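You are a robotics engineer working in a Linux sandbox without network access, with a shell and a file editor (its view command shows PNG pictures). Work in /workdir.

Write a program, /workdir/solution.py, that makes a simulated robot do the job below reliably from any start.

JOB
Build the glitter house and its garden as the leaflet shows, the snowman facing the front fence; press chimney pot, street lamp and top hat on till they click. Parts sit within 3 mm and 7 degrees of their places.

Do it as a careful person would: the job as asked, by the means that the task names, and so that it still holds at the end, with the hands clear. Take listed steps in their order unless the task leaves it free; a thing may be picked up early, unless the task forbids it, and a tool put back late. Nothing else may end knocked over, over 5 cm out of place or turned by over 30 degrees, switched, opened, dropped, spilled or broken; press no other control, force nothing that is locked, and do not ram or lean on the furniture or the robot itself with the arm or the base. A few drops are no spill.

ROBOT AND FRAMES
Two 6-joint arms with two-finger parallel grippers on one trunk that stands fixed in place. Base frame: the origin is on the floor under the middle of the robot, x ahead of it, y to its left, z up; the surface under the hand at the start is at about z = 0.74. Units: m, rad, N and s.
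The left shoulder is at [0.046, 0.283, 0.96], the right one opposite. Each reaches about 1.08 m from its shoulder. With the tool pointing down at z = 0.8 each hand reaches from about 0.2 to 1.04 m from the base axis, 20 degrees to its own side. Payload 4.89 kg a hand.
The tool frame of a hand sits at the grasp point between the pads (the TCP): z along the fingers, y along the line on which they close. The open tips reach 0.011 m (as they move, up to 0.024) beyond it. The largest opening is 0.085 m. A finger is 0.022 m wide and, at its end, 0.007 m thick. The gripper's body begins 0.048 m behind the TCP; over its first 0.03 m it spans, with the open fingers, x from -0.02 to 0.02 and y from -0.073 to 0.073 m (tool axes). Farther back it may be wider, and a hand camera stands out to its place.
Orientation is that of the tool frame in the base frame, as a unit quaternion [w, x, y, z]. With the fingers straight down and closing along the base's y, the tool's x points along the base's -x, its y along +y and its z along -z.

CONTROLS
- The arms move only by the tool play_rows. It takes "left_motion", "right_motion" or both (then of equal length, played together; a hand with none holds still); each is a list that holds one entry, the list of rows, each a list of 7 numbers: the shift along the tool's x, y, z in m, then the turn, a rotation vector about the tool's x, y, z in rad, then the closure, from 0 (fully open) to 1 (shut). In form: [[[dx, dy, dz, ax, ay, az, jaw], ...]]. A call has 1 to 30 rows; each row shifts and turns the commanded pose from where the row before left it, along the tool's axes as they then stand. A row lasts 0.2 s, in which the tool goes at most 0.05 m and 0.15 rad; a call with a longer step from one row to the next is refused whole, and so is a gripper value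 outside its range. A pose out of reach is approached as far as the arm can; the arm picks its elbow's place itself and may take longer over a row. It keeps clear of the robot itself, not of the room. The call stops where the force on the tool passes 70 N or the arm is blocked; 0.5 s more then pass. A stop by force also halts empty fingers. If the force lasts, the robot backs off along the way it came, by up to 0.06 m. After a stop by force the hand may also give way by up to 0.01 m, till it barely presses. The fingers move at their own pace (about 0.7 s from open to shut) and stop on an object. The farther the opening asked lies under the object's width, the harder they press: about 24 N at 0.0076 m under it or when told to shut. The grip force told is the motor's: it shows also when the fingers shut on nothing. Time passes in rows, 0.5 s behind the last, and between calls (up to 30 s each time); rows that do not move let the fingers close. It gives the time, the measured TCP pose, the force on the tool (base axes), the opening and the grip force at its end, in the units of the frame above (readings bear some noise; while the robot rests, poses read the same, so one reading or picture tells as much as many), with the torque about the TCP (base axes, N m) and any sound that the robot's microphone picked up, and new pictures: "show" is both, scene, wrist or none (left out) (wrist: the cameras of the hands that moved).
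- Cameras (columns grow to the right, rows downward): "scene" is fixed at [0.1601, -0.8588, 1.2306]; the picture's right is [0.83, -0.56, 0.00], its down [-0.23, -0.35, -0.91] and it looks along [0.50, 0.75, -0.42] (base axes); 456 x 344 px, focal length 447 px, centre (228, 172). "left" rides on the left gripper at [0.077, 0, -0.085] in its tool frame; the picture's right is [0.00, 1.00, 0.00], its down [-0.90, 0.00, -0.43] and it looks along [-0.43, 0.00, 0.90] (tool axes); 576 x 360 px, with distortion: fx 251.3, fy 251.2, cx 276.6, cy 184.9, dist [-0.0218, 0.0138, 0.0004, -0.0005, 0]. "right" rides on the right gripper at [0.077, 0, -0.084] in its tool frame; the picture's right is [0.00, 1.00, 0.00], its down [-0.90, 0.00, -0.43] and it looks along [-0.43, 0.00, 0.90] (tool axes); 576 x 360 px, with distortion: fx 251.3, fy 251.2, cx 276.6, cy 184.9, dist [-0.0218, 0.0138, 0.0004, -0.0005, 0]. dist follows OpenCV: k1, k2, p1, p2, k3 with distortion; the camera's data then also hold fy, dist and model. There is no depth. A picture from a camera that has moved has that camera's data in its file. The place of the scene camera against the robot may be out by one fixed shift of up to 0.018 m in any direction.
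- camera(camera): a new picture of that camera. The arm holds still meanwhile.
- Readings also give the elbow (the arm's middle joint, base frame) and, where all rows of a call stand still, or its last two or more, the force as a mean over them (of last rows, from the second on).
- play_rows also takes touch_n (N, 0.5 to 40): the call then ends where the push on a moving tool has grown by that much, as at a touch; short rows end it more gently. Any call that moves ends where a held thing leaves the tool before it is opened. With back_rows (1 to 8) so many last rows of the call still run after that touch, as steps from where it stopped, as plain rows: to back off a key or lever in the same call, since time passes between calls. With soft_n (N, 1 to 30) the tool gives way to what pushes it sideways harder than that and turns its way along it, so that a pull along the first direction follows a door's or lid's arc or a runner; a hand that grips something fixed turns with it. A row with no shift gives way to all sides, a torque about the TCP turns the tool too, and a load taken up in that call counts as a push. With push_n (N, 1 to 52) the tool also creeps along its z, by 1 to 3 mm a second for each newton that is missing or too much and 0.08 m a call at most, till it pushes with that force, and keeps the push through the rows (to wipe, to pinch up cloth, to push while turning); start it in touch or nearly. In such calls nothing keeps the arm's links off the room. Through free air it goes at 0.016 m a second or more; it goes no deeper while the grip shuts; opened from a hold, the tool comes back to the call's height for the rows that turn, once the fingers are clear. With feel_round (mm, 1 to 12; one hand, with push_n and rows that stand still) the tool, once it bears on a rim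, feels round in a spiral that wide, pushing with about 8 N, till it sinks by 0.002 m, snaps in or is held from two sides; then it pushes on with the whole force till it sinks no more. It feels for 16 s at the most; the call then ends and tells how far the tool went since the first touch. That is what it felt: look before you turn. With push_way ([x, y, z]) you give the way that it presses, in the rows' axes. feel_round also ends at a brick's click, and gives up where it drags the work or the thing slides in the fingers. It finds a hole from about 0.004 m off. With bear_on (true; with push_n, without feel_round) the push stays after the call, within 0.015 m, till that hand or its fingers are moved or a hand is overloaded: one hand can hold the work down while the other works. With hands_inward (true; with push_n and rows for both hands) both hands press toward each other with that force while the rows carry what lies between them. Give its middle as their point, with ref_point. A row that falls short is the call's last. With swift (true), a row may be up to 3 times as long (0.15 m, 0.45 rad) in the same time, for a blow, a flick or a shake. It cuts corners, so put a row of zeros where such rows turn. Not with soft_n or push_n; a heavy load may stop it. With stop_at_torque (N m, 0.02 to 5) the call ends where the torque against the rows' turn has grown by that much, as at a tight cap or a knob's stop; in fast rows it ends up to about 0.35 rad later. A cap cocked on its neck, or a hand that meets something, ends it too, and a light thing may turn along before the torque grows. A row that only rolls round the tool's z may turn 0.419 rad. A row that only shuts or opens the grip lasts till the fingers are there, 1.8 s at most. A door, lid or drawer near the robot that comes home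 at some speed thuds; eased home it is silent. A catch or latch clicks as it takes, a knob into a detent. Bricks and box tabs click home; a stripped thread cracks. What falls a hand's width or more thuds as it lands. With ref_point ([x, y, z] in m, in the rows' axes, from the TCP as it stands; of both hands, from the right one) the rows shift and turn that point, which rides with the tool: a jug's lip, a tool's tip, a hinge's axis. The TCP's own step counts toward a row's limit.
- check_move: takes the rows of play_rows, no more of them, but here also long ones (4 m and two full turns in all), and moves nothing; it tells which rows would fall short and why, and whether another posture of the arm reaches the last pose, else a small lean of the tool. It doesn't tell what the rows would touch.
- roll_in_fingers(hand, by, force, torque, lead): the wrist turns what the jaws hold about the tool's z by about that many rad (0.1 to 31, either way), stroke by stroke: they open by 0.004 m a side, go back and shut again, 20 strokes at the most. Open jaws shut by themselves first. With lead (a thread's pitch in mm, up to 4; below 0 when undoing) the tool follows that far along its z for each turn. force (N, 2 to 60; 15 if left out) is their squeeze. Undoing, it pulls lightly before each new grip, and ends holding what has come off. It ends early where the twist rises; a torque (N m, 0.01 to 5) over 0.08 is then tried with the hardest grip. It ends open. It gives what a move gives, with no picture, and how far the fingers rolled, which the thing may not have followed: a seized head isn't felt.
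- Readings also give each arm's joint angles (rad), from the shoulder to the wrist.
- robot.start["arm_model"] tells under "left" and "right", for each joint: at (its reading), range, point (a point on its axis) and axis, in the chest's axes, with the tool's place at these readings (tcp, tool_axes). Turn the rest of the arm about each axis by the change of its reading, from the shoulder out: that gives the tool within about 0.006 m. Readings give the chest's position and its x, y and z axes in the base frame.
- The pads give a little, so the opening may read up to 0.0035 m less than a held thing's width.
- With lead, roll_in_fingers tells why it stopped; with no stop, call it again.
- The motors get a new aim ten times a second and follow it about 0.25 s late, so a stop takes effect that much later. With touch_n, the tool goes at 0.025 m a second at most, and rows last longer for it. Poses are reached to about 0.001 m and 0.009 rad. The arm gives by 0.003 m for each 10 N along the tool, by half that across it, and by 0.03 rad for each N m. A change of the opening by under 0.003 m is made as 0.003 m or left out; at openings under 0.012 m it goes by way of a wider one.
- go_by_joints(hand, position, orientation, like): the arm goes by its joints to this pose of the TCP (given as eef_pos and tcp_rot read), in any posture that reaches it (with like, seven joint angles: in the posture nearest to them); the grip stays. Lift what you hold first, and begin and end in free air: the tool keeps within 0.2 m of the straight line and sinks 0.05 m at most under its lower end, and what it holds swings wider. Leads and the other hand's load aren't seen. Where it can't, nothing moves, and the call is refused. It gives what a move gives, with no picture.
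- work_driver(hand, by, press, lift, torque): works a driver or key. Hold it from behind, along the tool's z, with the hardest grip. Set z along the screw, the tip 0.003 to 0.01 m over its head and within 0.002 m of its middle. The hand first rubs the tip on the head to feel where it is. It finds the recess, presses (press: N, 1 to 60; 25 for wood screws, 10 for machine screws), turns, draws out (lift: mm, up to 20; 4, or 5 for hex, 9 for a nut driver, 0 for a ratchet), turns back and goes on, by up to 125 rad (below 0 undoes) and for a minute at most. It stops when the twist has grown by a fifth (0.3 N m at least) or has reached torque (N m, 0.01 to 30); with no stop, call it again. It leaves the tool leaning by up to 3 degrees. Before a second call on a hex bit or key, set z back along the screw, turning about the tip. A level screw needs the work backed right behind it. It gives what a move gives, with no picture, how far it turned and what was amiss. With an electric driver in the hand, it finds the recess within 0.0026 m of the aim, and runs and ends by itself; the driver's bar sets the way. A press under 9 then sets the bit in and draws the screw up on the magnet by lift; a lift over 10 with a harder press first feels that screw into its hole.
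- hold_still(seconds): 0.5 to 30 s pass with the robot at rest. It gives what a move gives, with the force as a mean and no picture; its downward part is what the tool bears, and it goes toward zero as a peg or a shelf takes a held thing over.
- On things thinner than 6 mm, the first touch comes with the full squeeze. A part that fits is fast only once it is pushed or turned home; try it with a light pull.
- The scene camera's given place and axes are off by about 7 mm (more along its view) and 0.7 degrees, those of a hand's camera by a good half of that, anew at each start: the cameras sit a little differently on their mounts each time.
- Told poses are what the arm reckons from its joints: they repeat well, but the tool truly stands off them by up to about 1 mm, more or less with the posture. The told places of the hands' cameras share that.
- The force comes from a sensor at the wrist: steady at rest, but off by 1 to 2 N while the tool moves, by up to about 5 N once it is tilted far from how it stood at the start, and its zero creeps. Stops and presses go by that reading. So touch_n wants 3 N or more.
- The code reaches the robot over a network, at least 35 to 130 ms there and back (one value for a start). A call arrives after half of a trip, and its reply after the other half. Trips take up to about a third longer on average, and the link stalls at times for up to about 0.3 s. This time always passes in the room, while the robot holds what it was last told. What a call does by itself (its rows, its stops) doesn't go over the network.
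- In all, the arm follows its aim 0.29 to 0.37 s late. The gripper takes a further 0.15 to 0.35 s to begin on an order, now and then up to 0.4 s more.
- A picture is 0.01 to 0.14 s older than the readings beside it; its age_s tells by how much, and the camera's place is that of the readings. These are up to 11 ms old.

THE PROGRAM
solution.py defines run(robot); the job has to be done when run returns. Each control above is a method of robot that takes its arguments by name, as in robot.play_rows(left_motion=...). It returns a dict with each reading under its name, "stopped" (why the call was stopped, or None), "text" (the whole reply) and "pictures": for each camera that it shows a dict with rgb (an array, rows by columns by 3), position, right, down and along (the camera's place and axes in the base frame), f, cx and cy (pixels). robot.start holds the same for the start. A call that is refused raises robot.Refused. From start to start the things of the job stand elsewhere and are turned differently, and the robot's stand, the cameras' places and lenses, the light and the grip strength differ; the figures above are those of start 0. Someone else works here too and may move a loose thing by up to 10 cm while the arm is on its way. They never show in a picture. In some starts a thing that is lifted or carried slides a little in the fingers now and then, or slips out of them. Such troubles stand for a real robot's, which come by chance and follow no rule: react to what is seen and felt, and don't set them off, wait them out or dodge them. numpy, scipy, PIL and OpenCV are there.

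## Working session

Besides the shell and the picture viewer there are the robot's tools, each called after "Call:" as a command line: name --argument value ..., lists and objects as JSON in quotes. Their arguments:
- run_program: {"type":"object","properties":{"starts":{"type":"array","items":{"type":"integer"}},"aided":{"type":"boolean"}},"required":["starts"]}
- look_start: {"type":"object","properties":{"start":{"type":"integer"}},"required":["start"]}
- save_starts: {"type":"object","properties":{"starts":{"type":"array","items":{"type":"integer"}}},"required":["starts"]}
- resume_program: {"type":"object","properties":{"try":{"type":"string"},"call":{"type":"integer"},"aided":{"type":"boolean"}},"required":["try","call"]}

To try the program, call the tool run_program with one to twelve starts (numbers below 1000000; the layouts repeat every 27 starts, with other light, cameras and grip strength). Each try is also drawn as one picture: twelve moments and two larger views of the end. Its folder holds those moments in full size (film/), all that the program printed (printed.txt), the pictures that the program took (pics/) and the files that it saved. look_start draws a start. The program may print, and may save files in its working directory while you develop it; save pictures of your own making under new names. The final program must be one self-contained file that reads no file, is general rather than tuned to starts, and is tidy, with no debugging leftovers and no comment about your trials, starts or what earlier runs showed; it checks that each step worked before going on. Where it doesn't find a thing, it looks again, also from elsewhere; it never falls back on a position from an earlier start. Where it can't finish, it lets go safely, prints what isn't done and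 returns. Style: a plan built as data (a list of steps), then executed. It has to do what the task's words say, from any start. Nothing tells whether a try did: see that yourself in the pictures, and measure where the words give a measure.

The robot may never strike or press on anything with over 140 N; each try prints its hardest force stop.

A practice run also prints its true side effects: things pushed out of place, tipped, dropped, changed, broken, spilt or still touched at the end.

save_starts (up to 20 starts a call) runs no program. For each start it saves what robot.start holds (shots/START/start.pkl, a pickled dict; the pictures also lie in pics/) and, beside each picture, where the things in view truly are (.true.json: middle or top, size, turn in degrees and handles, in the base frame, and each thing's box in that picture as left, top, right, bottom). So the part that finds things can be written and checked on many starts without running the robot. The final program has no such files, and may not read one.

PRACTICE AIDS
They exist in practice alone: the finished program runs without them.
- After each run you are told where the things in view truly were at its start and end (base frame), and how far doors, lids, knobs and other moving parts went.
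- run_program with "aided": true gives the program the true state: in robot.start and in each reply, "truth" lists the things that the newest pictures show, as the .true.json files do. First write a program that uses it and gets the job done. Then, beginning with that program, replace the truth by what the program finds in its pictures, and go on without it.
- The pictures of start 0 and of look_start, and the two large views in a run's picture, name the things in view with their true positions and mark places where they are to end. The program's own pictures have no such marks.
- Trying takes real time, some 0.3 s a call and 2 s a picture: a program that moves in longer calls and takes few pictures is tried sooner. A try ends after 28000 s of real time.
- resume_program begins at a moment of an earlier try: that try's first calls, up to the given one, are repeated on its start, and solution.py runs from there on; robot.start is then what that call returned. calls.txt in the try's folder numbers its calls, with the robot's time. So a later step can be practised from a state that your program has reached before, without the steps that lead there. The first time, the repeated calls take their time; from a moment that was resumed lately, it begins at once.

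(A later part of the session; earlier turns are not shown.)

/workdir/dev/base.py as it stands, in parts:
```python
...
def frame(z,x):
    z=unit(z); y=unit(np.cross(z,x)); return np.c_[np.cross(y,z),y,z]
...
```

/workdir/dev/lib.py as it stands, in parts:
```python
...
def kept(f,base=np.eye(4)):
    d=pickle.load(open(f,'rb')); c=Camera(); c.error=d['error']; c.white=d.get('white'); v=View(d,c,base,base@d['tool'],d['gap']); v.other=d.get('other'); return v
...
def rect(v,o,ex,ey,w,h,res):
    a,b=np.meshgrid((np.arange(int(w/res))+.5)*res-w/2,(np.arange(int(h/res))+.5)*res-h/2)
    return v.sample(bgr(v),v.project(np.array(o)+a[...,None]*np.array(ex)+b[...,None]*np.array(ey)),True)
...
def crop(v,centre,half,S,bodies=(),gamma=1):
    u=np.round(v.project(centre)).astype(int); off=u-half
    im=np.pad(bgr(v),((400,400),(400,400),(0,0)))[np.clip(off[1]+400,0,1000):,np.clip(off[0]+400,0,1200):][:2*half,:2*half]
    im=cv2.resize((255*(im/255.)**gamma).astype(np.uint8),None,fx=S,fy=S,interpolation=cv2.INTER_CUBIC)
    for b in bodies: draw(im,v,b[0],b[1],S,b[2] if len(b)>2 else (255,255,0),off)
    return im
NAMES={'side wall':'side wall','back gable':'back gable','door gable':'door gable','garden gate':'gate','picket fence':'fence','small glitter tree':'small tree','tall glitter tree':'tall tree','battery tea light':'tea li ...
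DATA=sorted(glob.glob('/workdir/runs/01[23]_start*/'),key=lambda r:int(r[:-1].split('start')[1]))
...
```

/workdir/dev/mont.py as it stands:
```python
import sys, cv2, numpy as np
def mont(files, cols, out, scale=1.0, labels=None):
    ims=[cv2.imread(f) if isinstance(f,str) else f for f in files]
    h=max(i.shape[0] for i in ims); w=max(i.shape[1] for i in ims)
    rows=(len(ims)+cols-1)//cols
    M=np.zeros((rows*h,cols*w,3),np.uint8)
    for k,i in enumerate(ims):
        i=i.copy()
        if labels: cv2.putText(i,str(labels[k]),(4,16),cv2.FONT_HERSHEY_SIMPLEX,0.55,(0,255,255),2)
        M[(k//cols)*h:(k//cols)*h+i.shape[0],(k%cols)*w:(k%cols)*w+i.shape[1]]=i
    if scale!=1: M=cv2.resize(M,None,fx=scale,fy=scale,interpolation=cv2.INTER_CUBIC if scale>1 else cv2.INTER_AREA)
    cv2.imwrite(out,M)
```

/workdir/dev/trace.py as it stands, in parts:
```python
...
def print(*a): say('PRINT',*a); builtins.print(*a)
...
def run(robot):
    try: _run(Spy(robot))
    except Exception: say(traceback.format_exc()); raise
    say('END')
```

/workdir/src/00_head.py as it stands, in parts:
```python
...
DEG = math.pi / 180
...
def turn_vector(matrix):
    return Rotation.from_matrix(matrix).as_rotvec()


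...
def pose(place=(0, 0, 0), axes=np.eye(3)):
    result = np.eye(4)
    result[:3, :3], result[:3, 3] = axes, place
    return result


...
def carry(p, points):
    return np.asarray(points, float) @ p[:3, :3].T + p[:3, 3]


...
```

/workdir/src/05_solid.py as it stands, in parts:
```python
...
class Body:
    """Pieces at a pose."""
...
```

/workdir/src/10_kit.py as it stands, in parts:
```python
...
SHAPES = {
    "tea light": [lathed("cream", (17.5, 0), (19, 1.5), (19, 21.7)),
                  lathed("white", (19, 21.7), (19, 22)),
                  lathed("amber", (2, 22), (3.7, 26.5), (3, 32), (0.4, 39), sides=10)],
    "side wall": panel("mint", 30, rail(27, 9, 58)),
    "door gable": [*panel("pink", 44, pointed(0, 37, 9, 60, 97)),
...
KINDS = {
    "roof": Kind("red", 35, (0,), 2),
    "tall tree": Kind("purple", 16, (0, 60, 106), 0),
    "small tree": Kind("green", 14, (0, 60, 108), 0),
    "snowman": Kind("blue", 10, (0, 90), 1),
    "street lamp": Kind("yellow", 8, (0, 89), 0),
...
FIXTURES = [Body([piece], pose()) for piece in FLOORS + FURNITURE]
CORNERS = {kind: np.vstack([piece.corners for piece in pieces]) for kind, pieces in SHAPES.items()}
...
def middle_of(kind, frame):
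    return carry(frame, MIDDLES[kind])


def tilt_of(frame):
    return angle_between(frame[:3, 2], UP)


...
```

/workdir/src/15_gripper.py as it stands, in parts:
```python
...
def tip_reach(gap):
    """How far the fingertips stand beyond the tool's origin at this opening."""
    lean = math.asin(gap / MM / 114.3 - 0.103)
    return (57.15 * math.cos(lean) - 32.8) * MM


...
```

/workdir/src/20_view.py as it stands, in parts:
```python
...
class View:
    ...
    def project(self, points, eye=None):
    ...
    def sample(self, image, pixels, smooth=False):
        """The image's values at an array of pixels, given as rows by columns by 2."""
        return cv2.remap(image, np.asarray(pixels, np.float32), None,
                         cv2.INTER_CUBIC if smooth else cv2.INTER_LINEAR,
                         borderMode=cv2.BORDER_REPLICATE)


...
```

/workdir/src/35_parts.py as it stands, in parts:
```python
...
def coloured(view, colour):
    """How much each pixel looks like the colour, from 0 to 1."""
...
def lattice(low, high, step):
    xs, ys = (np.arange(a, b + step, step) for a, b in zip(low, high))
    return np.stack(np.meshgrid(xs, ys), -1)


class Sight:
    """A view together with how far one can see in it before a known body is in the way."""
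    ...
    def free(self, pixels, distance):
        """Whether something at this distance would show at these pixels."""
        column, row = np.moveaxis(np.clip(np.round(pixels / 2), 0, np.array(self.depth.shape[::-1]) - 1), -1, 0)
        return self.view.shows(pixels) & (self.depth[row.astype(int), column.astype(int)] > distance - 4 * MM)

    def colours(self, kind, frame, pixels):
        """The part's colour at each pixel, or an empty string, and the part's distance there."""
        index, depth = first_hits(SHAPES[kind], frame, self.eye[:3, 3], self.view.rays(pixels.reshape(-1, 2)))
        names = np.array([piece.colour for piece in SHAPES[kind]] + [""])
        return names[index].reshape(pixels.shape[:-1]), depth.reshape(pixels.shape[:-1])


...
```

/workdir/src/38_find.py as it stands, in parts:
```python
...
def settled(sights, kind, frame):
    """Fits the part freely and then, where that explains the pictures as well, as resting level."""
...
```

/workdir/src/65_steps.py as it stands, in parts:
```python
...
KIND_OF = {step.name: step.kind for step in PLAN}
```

```bash
cd /workdir/runs && grep -v "search" 014_start10/log.txt | cut -c1-220 | head -64; echo; sed -n '/STEP door/,$p' 014_start1/log.txt | cut -c1-200 | head -40
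```

```text
[14 26 29] cal share 1.00 [2.  3.8 0.2] t0 y-0 [ 1.7  4.8 -4.4]
[28 76 96] close v10 chimney pot 0.59 [-118.  -434.3  -12.9] t0 y-2 err [-0.5 -0.1  0.3] tilt 0.0/0.0
[34 88 110] close v12 top hat 0.73 [  24.9 -391.9  -13. ] t0 y-0 -
[43 108 131] cal share 1.00 [0.9 3.8 0.1] t0 y-0 [-1.4  2.2  3.6]
[52 130 160] == STEP tea light
[59 153 183] close v23 tea light 0.69 [-108.9 -178.3  -13. ] t0 y-1 err [-0.5 -0.2 -0.3] tilt 0.0/0.0
[59 153 188] move 0.8 take 0.1 lean 0 open 56 leave 0.1 lean 0 open 54 to [40. 30. -9.] t0 y0
[63 166 198]   free [ 0.4 -0.2  0.3] [ 0.1 -0.2 -0.3]
[64 168 202] picked gap 37.2
[68 173 210] inhand v26 tea light 0.47 moved [0.1 0.1 0.3] | prior err [-0.6 -0.8 -0.2] tilt 0.2/0.0 | fit err [-0.5 -0.6  0.1] tilt 0.7/0.0
[72 178 219]   touch [0.5 0.4 9.1] [-0.4 -0.3 -0.5]
[73 180 224]   push 8 [0.5 0.1 0.4] [-1.4 -1.2  6. ]
[80 192 238] close v27 tea light 0.54 [40.6 30.3 -9. ] t0 y-3 err [-0.2 -0.1 -0.3] tilt 0.0/0.0
[80 192 238] == STEP right wall
[87 209 257] close v30 right wall 0.71 [ 75.3 294.7 -13.4] t1 y0 err [-1.3 -0.5 -0.3] tilt 1.3/0.0 yaw 0.0
[87 209 259] move 0.3 take 0.2 lean 1 open 23 leave 0.1 lean 0 open 21 to [40.  -4.5 -9. ] t0 y-90
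[91 219 267]   free [ 0.4 -0.   0.5] [-0.1  1.   0.2]
[92 220 271] picked gap 4.8
[96 229 285] inhand v33 side wall 0.74 moved [-0.5 -0.2 -1.2] | prior err [ 0.6  0.3 -0.6] tilt 0.4/0.0 yaw -0.1 | fit err [ 0.1  0.1 -1.8] tilt 0.2/0.0 yaw -0.0
[100 235 295]   touch [0.7 0.2 6.2] [-0.8  0.7 -0.2]
[101 236 299]   push 8 [ 1.1  0.2 -1.9] [-3.1  1.9 13.7]
[109 254 320] close v34 right wall 0.73 [39.8 -5.2 -9.9] t1 y-89 err [-1.3 -0.1 -0.8] tilt 0.7/0.0 yaw 0.9
[109 254 320] == STEP left wall
[111 259 325] CONTRADICTS v36 left wall
[125 298 363] close v41 left wall 0.68 [  5.7 294.4 -14. ] t1 y1 err [-0.4 -0.7 -0.9] tilt 0.5/0.0 yaw 0.9
[125 298 363] move 0.3 take 0.1 lean 1 open 23 leave 0.1 lean 0 open 21 to [40.  64.5 -9. ] t0 y-90
[129 308 373]   free [0.5 0.4 0. ] [-0.3  0.4 -0.1]
[130 310 376] picked gap 4.8
[134 319 391] inhand v44 side wall 0.75 moved [-0.4 -0.  -1. ] | prior err [ 0.4  0.1 -0.6] tilt 0.3/0.0 yaw 0.1 | fit err [ 0.   0.1 -1.5] tilt 0.3/0.0 yaw 0.1
[138 324 403]   touch [ 0.2 -0.   6.5] [0.2 0.5 0.3]
[139 326 408]   push 8 [ 0.8 -0.   1.2] [-0.1  0.6  0.8]
[145 340 423] close v45 left wall 0.65 [39.7 63.8 -9. ] t0 y-89 err [-1.4 -0.5  0.1] tilt 0.0/0.0 yaw 0.7
[145 340 423] == STEP door gable
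[151 354 438] close v48 door gable 0.60 [  3.6 201.9 -17.6] t2 y2 err [-1. -2. -5.] tilt 2.5/0.0 yaw 2.4
[151 354 440] move 0.3 take 0.2 lean 2 open 23 leave 0.2 lean 0 open 21 to [10. 30. -9.] t0 y0
[155 364 450]   free [-0.7 -0.1  0.1] [-0.1  0.8 -0.1]
[156 366 454] picked gap 5.2
[158 374 505]   heard thud, thud, thud, thud
[169 390 567]   stopped stopped in row 1 (left hand): the force on the tool passed its limit at 73 N (the readings are from after the stop); the commanded pose is now the mea
[170 391 570] PRINT door gable: the left hand was stopped: stopped in row 1 (left hand): the force on the tool passed its limit at 73 N (the readings are from after the stop); the commanded pose is now the measured one
[173 396 581] CONTRADICTS v51 back gable
[173 396 581] CONTRADICTS v51 gate
[186 436 652] close v56 door gable 0.35 [-42.4 107.4  24. ] t11 y124 err [ -19.3   31.4 -112.3] tilt 11.2/50.0 yaw -85.7
[193 452 690]   stopped stopped in row 12 (left hand): the force on the tool passed its limit at 70 N (the readings are from after the stop); the commanded pose is now the me
[194 453 692] PRINT door gable: the left hand was stopped: stopped in row 12 (left hand): the force on the tool passed its limit at 70 N (the readings are from after the stop); the commanded pose is now the measured one
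[196 458 699] CONTRADICTS v61 back gable
[196 458 699] CONTRADICTS v61 gate
[214 505 781] close v68 back gable 0.37 [-47.9 118.6   8.4] t12 y129 err [  1.    1.7 -18. ] tilt 11.8/10.0 yaw -0.3
[217 510 795]   heard thud
[217 510 795] PRINT door gable: the left hand cannot reach its goal
[220 514 802] CONTRADICTS v70 gate
[230 541 849]   stopped stopped in row 2 (left hand): the force on the tool passed its limit at 74 N (the readings are from after the stop); the commanded pose is now the mea
[231 542 852] PRINT door gable: the left hand was stopped: stopped in row 2 (left hand): the force on the tool passed its limit at 74 N (the readings are from after the stop); the commanded pose is now the measured one
[239 561 881] close v76 door gable 0.39 [-46.2 113.   24.1] t11 y127 err [ -28.    23.7 -116.2] tilt 10.9/48.0 yaw 76.9
[239 561 881] move 0.6 take 0.3 lean 11 open 23 leave 0.2 lean 0 open 21 to [10. 30. -9.] t0 y0
[243 572 895]   free [-0.4  0.2 -0.2] [0.1 0.1 1.6]
[244 574 898] picked gap 5.2
[245 576 908]   heard thud
[250 583 929] inhand v79 door gable 0.51 moved [-0.3  0.  -0.1] | prior err [ 6.8 51.3 38.9] tilt 0.3/84.0 yaw 18.2 | fit err [ 6.4 51.3 38.8] tilt 0.4/84.0 yaw 18.0
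[256 591 947]   touch [ 1.  -0.2 13.2] [-3.  -1.7  9.9]
[257 593 952]   push 8 [ 1.4 -0.2 13.2] [-1.5  1.1  8. ]
[258 610 1000]   push 10 feel_round [-2.5 -4.7 11.9] [-0.6  2.6  6.7]
[263 616 1014]   touch [ 0.4  1.1 13.2] [-0.5  0.5  0.3]
[264 617 1018]   push 8 [ 0.6  0.7 12.9] [-0.9  0.3  7. ]

[144 339 451] == STEP door gable
[151 353 467] close v48 door gable 0.68 [  4.2 201.9 -13. ] t0 y-1 err [ 0.7 -1.4  0.1] tilt 0.0/0.0 yaw -0.9
[151 353 468] move 0.3 take 0.1 lean 0 open 23 leave 0.2 lean 0 open 21 to [10. 30. -9.] t0 y0
[156 369 483]   free [0.3 0.1 0.3] [-0.8 -0.1 -0.2]
[157 370 486] picked gap 5.2
[161 380 501] inhand v51 door gable 0.29 moved [ 0.  -0.1  0.6] | prior err [0.2 1.6 0.5] tilt 0.3/0.0 yaw -0.5 | fit err [0.2 1.5 1.1] tilt 0.3/0.0 yaw -0.5
[165 385 512]   touch [-0.   0.1  9.4] [-0.6  0.8 -0.1]
[166 387 516]   push 8 [0.2 0.3 9.3] [-2.   1.2  7. ]
[167 393 536]   stopped stopped in row 5 (left hand): it sank and bears again, or is held from two sides; the commanded pose is now the measured one
[168 394 539]   push 10 feel_round [-1.7  1.7  0.1] [-0.1 -0.1  0.4]
[174 406 554] close v52 door gable 0.74 [10.2 29.6 -9. ] t0 y-0 err [ 0.6 -0.8  0.1] tilt 0.0/0.0 yaw -0.5
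[174 406 554] == STEP back gable
[180 418 567] close v55 back gable 0.56 [ 75.9 203.9 -14.5] t4 y1 err [ 0.4 -2.4 -1.5] tilt 3.8/0.0 yaw 0.6
[180 418 568] move 0.4 take 0.2 lean 4 open 23 leave 0.2 lean 0 open 21 to [70. 30. -9.] t0 y0
[184 429 579]   free [-0.   0.9  0.1] [-0.1 -0.6  0.6]
[185 431 582] picked gap 4.8
[189 440 597] inhand v58 back gable 0.78 moved [ 0.4 -0.3 -0.3] | prior err [-0.   2.4 -0.8] tilt 0.1/3.0 yaw 0.4 | fit err [ 0.4  2.1 -1.1] tilt 0.3/3.0 yaw 0.6
[193 447 608]   touch [0.2 0.4 0.4] [ 0.   0.1 -0.2]
[199 461 623] close v59 back gable 0.60 [70.3 29.8 -9. ] t0 y-1 err [ 0.7 -0.9  0.1] tilt 0.0/0.0 yaw -1.3
[199 461 623] == STEP roof
[206 479 642] close v62 roof 0.70 [  49.3 -232.3  -13. ] t0 y0 err [ 1.3 -1.7  0.4] tilt 0.0/0.0 yaw -0.2
[206 479 643] move 0.3 take 0.1 lean 0 open 38 leave 0.1 lean 0 open 36 to [40.  30.  40.8] t0 y0
[210 489 652]   free [0.2 0.3 0.3] [0.2 0.3 0.4]
[211 490 654] picked gap 20.0
[215 497 665] inhand v65 roof 0.72 moved [ 0.8 -0.2 -0.6] | prior err [ 1.1 -0.2 -0.1] tilt 0.2/0.0 yaw 0.7 | fit err [ 1.9 -0.4 -0.7] tilt 0.1/0.0 yaw 0.5
[219 503 676]   touch [0.2 0.6 7.4] [0.3 0.2 0.3]
[225 514 689] close v66 roof 0.58 [42.9 29.6 43.6] t7 y0 err [ 1.2 -0.4 -1.3] tilt 7.2/7.0 yaw -0.0
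[225 514 689] move 0.3 take 0.1 lean 7 open 38 leave 0.1 lean 0 open 36 to [40.  30.  40.8] t0 y0
[229 524 700]   free [-0.2 -0.7  0.8] [ 0.  -0.5  0. ]
[230 525 703] picked gap 20.0
[234 529 710] inhand v69 roof 0.72 moved [0.7 0.  0.3] | prior err [ 1.1  0.1 -2. ] tilt 0.2/1.0 yaw -0.2 | fit err [ 1.8  0.1 -1.7] tilt 0.4/1.0 yaw -0.3
[238 534 721]   touch [ 0.5 -0.3  7. ] [ 0.4 -0.3  0.7]
[244 544 733] close v70 roof 0.57 [42.7 29.2 44.7] t7 y0 err [ 1.1 -1.  -0.2] tilt 7.0/7.0 yaw 0.0
[244 544 733] move 0.3 take 0.1 lean 7 open 38 leave 0.1 lean 0 open 36 to [40.  30.  40.8] t0 y0
[248 555 742]   free [-0.2 -0.1 -0.2] [ 0.  -0.3  0.3]
[249 556 745] picked gap 20.0
[253 560 752] inhand v73 roof 0.73 moved [ 0.7 -0.1 -0.7] | prior err [ 1.2 -0.3 -0.9] tilt 0.2/1.0 yaw -0.5 | fit err [ 1.9 -0.4 -1.6] tilt 0.1/1.0 yaw -0.5
[257 564 762]   touch [0.5 0.1 7.1] [ 0.   0.  -0.1]
[263 575 775] close v74 roof 0.57 [43.  29.5 44.3] t7 y-0 err [ 1.3 -0.8 -0.6] tilt 7.1/7.0 yaw -0.3
[263 575 776] move 0.3 take 0.1 lean 7 open 38 leave 0.1 lean 0 open 36 to [40.  30.  40.8] t0 y0
```

View /workdir/runs/014_start10/film.png

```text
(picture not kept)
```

```bash
cd /workdir/dev && cat >> lib.py <<'EOF'
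def rv(run,n):
    r=run if run.startswith('/') else glob.glob(f'/workdir/runs/{run}/')[0]
    return kept(r+'v%03d.pkl'%n)
def bodies_of(v,without=None): return FIXTURES+[Body(SHAPES[KIND_OF[n]],f) for n,f in v.other['where'].items() if n!=without]
EOF
export OMP_NUM_THREADS=1 OPENBLAS_NUM_THREADS=1 && python3 -c "
from lib import *
ims=[]
vs=[rv('014_start10',n) for n in (48,49)]; g=vs[0].other['where']['door gable']; print(g[:3,3]*1000,tilt_of(g)/DEG)
S=[Sight(v,bodies_of(v,'door gable')) for v in vs]; f=settled(S,'door gable',g); p=pose([0.005,0.202,-0.013]); f2=settled(S,'door gable',p); print(f.score,f2.score,f2.frame[:3,3]*1000)
for v in vs: ims.append(crop(v,middle_of('door gable',p),65,2.5,[(SHAPES['door gable'],f.frame),(SHAPES['door gable'][1:2],p,(0,255,0))]))
for n in (66,67):
    v=rv('014_start1',n); ims.append(crop(v,[0.04,0.03,0.06],80,2))
for n in (62,63,65,69):
    v=rv('014_start1',n); ims.append(crop(v,middle_of('roof',v.other['where'].get('roof',pose([0.04,0.03,0.04]))),80 if n<64 else 160,2 if n<64 else 1))
mont(ims,4,'/workdir/v/a.png')
"; cat /workdir/runs/014_start10/calls.txt | sed -n 155,160p
```

```text
[  4.938 201.671 -13.003] 0.0004549059497254033
0.5969697830665844 0.599190926469939 [  3.591 201.938 -17.579]
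155 364.3 s play_rows
156 365.9 s play_rows
157 367.6 s play_rows
158 373.8 s play_rows
159 374.9 s play_rows
160 375.9 s play_rows
```

View /workdir/v/a.png

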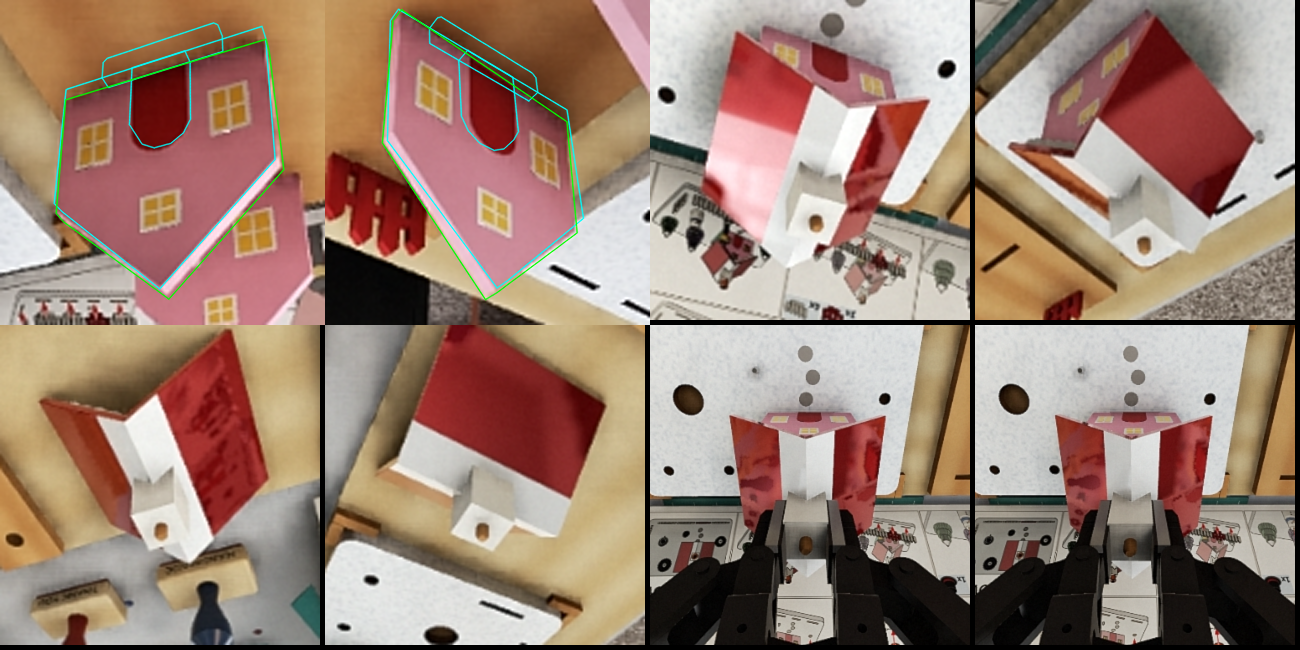

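```bash
cd /workdir/dev && export OMP_NUM_THREADS=1 OPENBLAS_NUM_THREADS=1 && python3 -c "
from lib import *
seen={}
for run,ns in (('014_start1',range(1,90)),):
  for n in ns:
    v=rv(run,n)
    for t in v.other['truth']:
        if t['name'] in NAMES and t['name'] not in seen: seen[t['name']]=1; print(t['name'],t['size'],np.ptp(CORNERS[NAMES[t['name']]],axis=0)*1000, t['centre'] if len(seen)==1 else '',list(t) if len(seen)==1 else '')
def stats(v,name,frame,kind):
    S=Sight(v,bodies_of(v,name)); px=v.project(carry(frame,CORNERS[kind])); P=lattice(px.min(0),px.max(0),1); nm,d=S.colours(kind,frame,P); key=KINDS[kind].key
    m=cv2.erode(((nm==key)&S.free(P,np.where(np.isfinite(d),d,0))).astype(np.uint8),np.ones((3,3),np.uint8))>0
    c=v.sample(coloured(v,key),P); H,Sa,V=[v.sample(x,P) for x in v.cache['hsv']]; bad=m&(c<0.5)&~((H>15)&(H<70))
    print(v.other['call'],kind,'in %.2f'%c[m].mean(),bad.sum(),m.sum(),*([np.percentile(x[bad],[10,50,90]).round(2) for x in ((H+180)%360-180 if key!='mint' else H,Sa,V)] if bad.sum() else []))
for run in ('014_start10','014_start1'):
  for n in (48,49): stats(rv(run,n),'door gable',pose([0.005,0.202,-0.013]),'door gable')
  for n in (36,41,42): stats(rv(run,n),'left wall',pose([0.005,0.295,-0.013]),'side wall')
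v=rv('014_start1',51); stats(v,'door gable',pickle.load(open('/workdir/runs/014_start1/h051.pkl','rb'))[1],'door gable')
v=rv('014_start10',36); print({k:f[:3,3]*1000 for k,f in v.other['where'].items() if 'wall' in k})
ims=[crop(v,[0.005,0.295,0.02],40,4,[(SHAPES['side wall'],v.other['where']['left wall'])])]
v=rv('014_start1',51); f=pickle.load(open('/workdir/runs/014_start1/h051.pkl','rb'))[1]; ims.append(crop(v,middle_of('door gable',f),80,2,[(SHAPES['door gable'],f)]))
for n in (62,63):
    v=rv('014_start1',n); f=rv('014_start1',64).other['where']['roof']; ims.append(crop(v,middle_of('roof',f),80,2,[(SHAPES['roof'],f)]))
mont(ims,4,'/workdir/v/a.png')
"
```

```text
side wall [0.054, 0.005, 0.058] [ 5. 54. 58.] [0.636, 0.355, 0.778] ['name', 'centre', 'size', 'yaw', 'tilt', 'foot_top_z']
back gable [0.074, 0.005, 0.097] [ 5. 74. 97.]  
door gable [0.074, 0.005, 0.097] [ 5.2 74.  97. ]  
garden gate [0.046, 0.005, 0.046] [ 5. 46. 46.]  
picket fence [0.056, 0.005, 0.039] [ 5. 56. 39.]  
small glitter tree [0.033, 0.033, 0.056] [32.2 32.2 56. ]  
tall glitter tree [0.037, 0.037, 0.068] [36.2 36.2 68. ]  
battery tea light [0.038, 0.038, 0.04] [38. 38. 39.]  
glitter roof [0.1, 0.086, 0.078] [ 86. 100.  78.]  
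snowman [0.026, 0.026, 0.059] [32.5 26.  59. ]  
chimney pot [0.015, 0.015, 0.016] [16.6 16.6 16.2]  
149 door gable in 0.80 299 5167 [-16.78 -13.2   13.44] [0.15 0.19 0.4 ] [0.79 1.19 1.24]
151 door gable in 0.80 332 4452 [-18.98 -15.42  86.46] [0.18 0.19 0.4 ] [0.82 1.16 1.17]
111 side wall in 0.66 116 675 [ 77.39  87.36 122.07] [0.14 0.22 0.29] [0.49 0.78 1.06]
122 side wall in 0.77 198 3642 [ 76.75  91.97 103.77] [0.13 0.21 0.32] [0.33 0.74 0.99]
125 side wall in 0.74 271 4333 [ 75.54  95.97 114.5 ] [0.15 0.21 0.29] [0.35 0.67 1.12]
148 door gable in 0.79 290 4930 [-26.14   8.2   12.64] [0.14 0.35 0.43] [0.86 0.94 1.2 ]
151 door gable in 0.81 214 4085 [-19.13  -4.17  95.75] [0.19 0.2  0.58] [0.62 1.04 1.14]
108 side wall in 0.62 89 620 [ 76.21  81.17 101.12] [0.15 0.21 0.26] [0.57 0.74 0.99]
119 side wall in 0.75 188 3218 [ 72.76  86.57 102.42] [0.15 0.24 0.31] [0.34 0.65 0.77]
122 side wall in 0.74 202 3776 [ 74.89  93.25 106.47] [0.16 0.23 0.27] [0.48 0.57 0.91]
161 door gable in 0.68 269 931 [-15.27 -11.88   7.31] [0.06 0.18 0.52] [0.22 0.9  0.95]
{'left wall': array([ 74.978, 294.552, -13.001]), 'right wall': array([39.812, -5.203, -9.92 ])}
```

View /workdir/v/a.png

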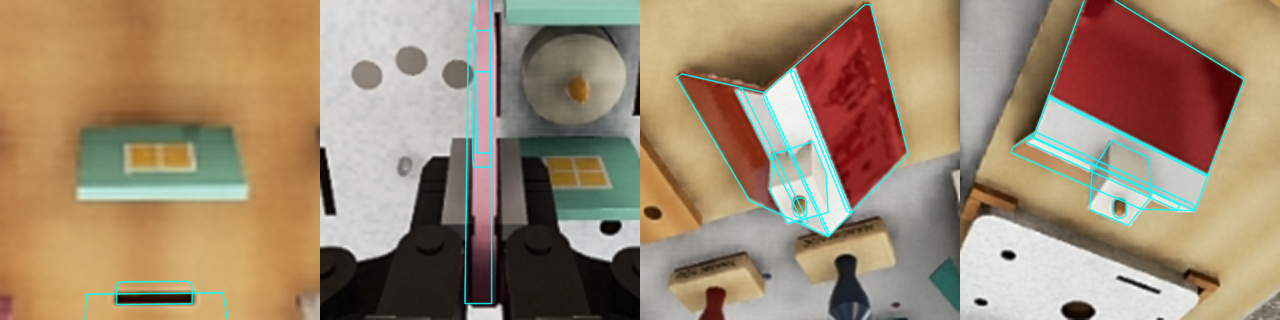

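```bash
cd /workdir/dev && export OMP_NUM_THREADS=1 OPENBLAS_NUM_THREADS=1 && python3 -c "
from lib import *
ims=[]
for r in DATA[:8]:
  for side in ('left','right'):
    vs=[kept(r+f'cal_{side}{i}.pkl') for i in range(4)]; row=[]
    for s in (-1,1):
        acc=[rect(v,carry(v.tool,[0.011,s*0.046,0.006]),v.tool[:3,1],-v.tool[:3,2],0.02,0.026,0.00014).astype(float) for v in vs]
        im=(255*(np.mean(acc,0)/255)**0.6).astype(np.uint8); h,w=im.shape[:2]
        t=tip_reach(vs[0].gap); y=int(h/2-(t-0.006)/0.00014); x=int(w/2+s*(vs[0].gap/2-0.046)/0.00014)
        cv2.line(im,(0,y),(w,y),(0,255,0),1); cv2.line(im,(x,0),(x,h),(0,255,0),1); row.append(im)
    ims.append(np.hstack(row))
mont(ims,4,'/workdir/v/a.png')
"
```

```text
(no output)
```

View /workdir/v/a.png

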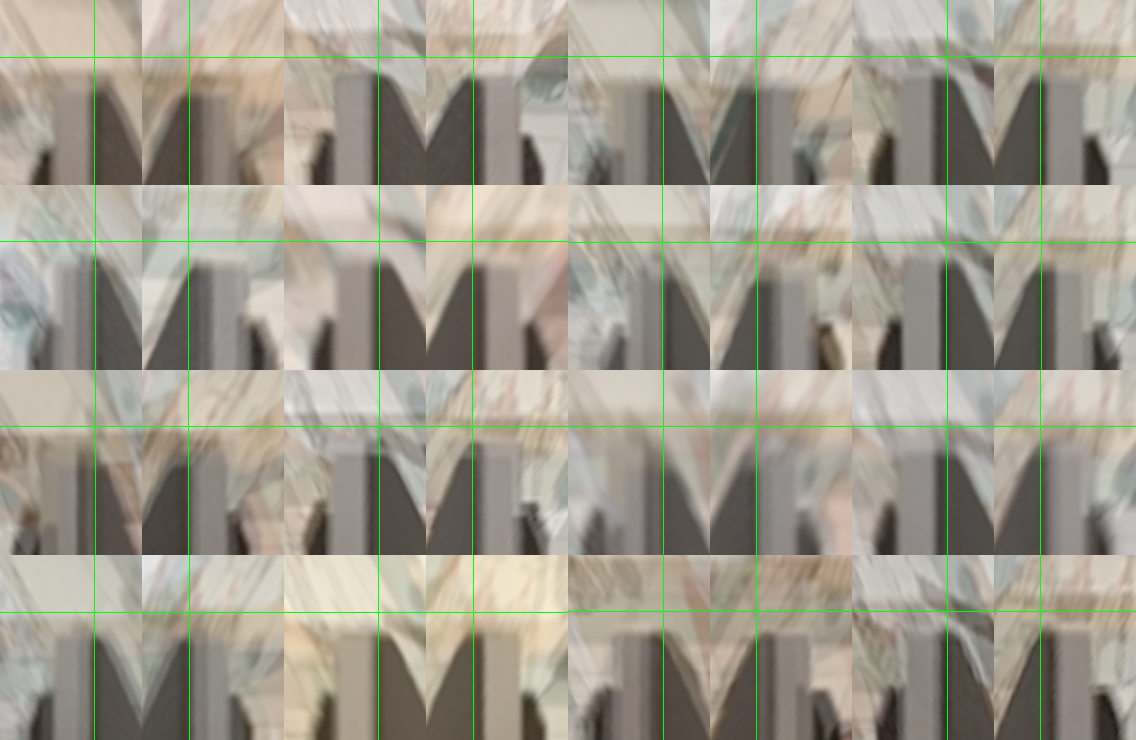

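```bash
cd /workdir && cat > dev/x6.py <<'EOF'

np.set_printoptions(suppress=True, linewidth=200, precision=2)
def run(robot):
    st=robot.start
    def rep(n,r):
        w,x,y,z=r['left_tcp_rot']; R=Rotation.from_quat([x,y,z,w]).as_matrix(); p=pose(r['left_eef_pos'],R); global P0
        if n=='start': P0=p
        print(n,(p-P0)[:3,3]*1000,turn_vector(R@P0[:3,:3].T)/DEG,r['left_ft_force'],r['left_torque'],(r.get('stopped') or '')[:120])
    rep('start',st)
    still=[[0,0,0,0,0,0,1]]; up=[[0,0,-0.002,0,0,0,1]]
    rep('lift',robot.play_rows(left_motion=[up*6],touch_n=4))
    rep('still',robot.play_rows(left_motion=[still*3]))
    for i in range(2): rep('soft',robot.play_rows(left_motion=[still*6],soft_n=1.5))
    for i in range(3):
        try: r=robot.play_rows(left_motion=[up*3],touch_n=4,soft_n=1.5); rep('softlift',r)
        except robot.Refused as e: print(e); rep('lift',robot.play_rows(left_motion=[up*3],touch_n=4))
EOF
cat src/00_head.py dev/x6.py > solution.py
```

```text
(no output)
```

Call:
resume_program --try "014_start10" --call 156

```text
start 10: the program ran to its end; ended at 377 s after 7 calls; force stops 0; side effects: house front is still touched; picture: runs/015_start10/film.png
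truly, at the start (base frame, m): side wall middle [0.636, 0.355, 0.778], turned -90.0 degrees; side wall middle [0.566, 0.355, 0.778], turned -90.0 degrees; back gable middle [0.636, 0.262, 0.798], turned -90.0 degrees; door gable middle [0.566, 0.262, 0.798], turned -90.0 degrees; garden gate middle [0.496, 0.262, 0.772], turned -90.0 degrees; picket fence middle [0.496, 0.355, 0.769], turned -90.0 degrees; picket fence middle [0.496, 0.44, 0.769], turned -90.0 degrees; picket fence middle [0.566, 0.44, 0.769], turned -90.0 degrees; picket fence middle [0.636, 0.44, 0.769], turned -90.0 degrees; small glitter tree middle [0.438, -0.216, 0.777], turned -57.0 degrees; small glitter tree middle [0.43, -0.278, 0.777], turned -76.0 degrees; tall glitter tree middle [0.637, -0.356, 0.783], turned -96.0 degrees; battery tea light middle [0.452, -0.118, 0.769], turned 177.0 degrees; glitter roof middle [0.608, -0.172, 0.788], turned -90.0 degrees; snowman middle [0.503, -0.244, 0.778], turned -107.0 degrees; chimney pot middle [0.442, -0.374, 0.757], turned -90.0 degrees
truly, at the end (base frame, m): side wall middle [0.601, 0.055, 0.782], turned 0.0 degrees; side wall middle [0.601, 0.124, 0.782], turned 0.0 degrees; back gable middle [0.636, 0.262, 0.798], turned -90.0 degrees; door gable middle [0.566, 0.262, 0.816], turned -90.0 degrees; garden gate middle [0.496, 0.262, 0.772], turned -90.0 degrees; picket fence middle [0.496, 0.355, 0.769], turned -90.0 degrees; picket fence middle [0.496, 0.44, 0.769], turned -90.0 degrees; picket fence middle [0.566, 0.44, 0.769], turned -90.0 degrees; picket fence middle [0.636, 0.44, 0.769], turned -90.0 degrees; small glitter tree middle [0.438, -0.216, 0.777], turned -57.0 degrees; small glitter tree middle [0.43, -0.278, 0.777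], turned -76.0 degrees; tall glitter tree middle [0.637, -0.356, 0.783], turned -96.0 degrees; battery tea light middle [0.601, 0.09, 0.773], turned 178.0 degrees; glitter roof middle [0.608, -0.172, 0.788], turned -90.0 degrees; snowman middle [0.503, -0.244, 0.778], turned -107.0 degrees; chimney pot middle [0.442, -0.374, 0.757], turned -90.0 degrees
start [0. 0. 0.] [0. 0. 0.] [4.8, 1.3, 0.2] [-0.08, -0.2, -0.51] 
lift [-0.2 -0.1  0. ] [ 0.08 -0.24 -0.25] [2.6, -0.7, -0.1] [-0.06, -0.15, -0.4] stopped in row 3 (left hand): the force on the tool changed by as much as was asked; the commanded pose now lies on the 
still [-0.2 -0.1  0.1] [ 0.   -0.16 -0.16] [4.6, 1.3, 0.4] [0.03, -0.25, -0.51] 
soft [-0.2 -0.1  0. ] [-0.   -0.31 -0.98] [0.5, -0.1, -0.2] [0.01, 0.06, 0.0] 
soft [-0.1 -0.1  0. ] [-0.   -0.31 -0.98] [0.3, 0.1, 0.0] [-0.02, 0.01, -0.01] 
softlift [-0.1  0.   5.8] [-0.   -0.31 -0.98] [0.0, 0.9, -1.0] [-0.12, 0.01, -0.02] 
softlift [-0.1  0.2 11.7] [-0.   -0.31 -0.98] [0.1, 0.7, -0.5] [-0.1, 0.02, -0.02] 
softlift [ 0.  -0.1 18.3] [-0.   -0.31 -0.98] [0.0, 0.7, -1.0] [-0.1, 0.01, -0.02]
```

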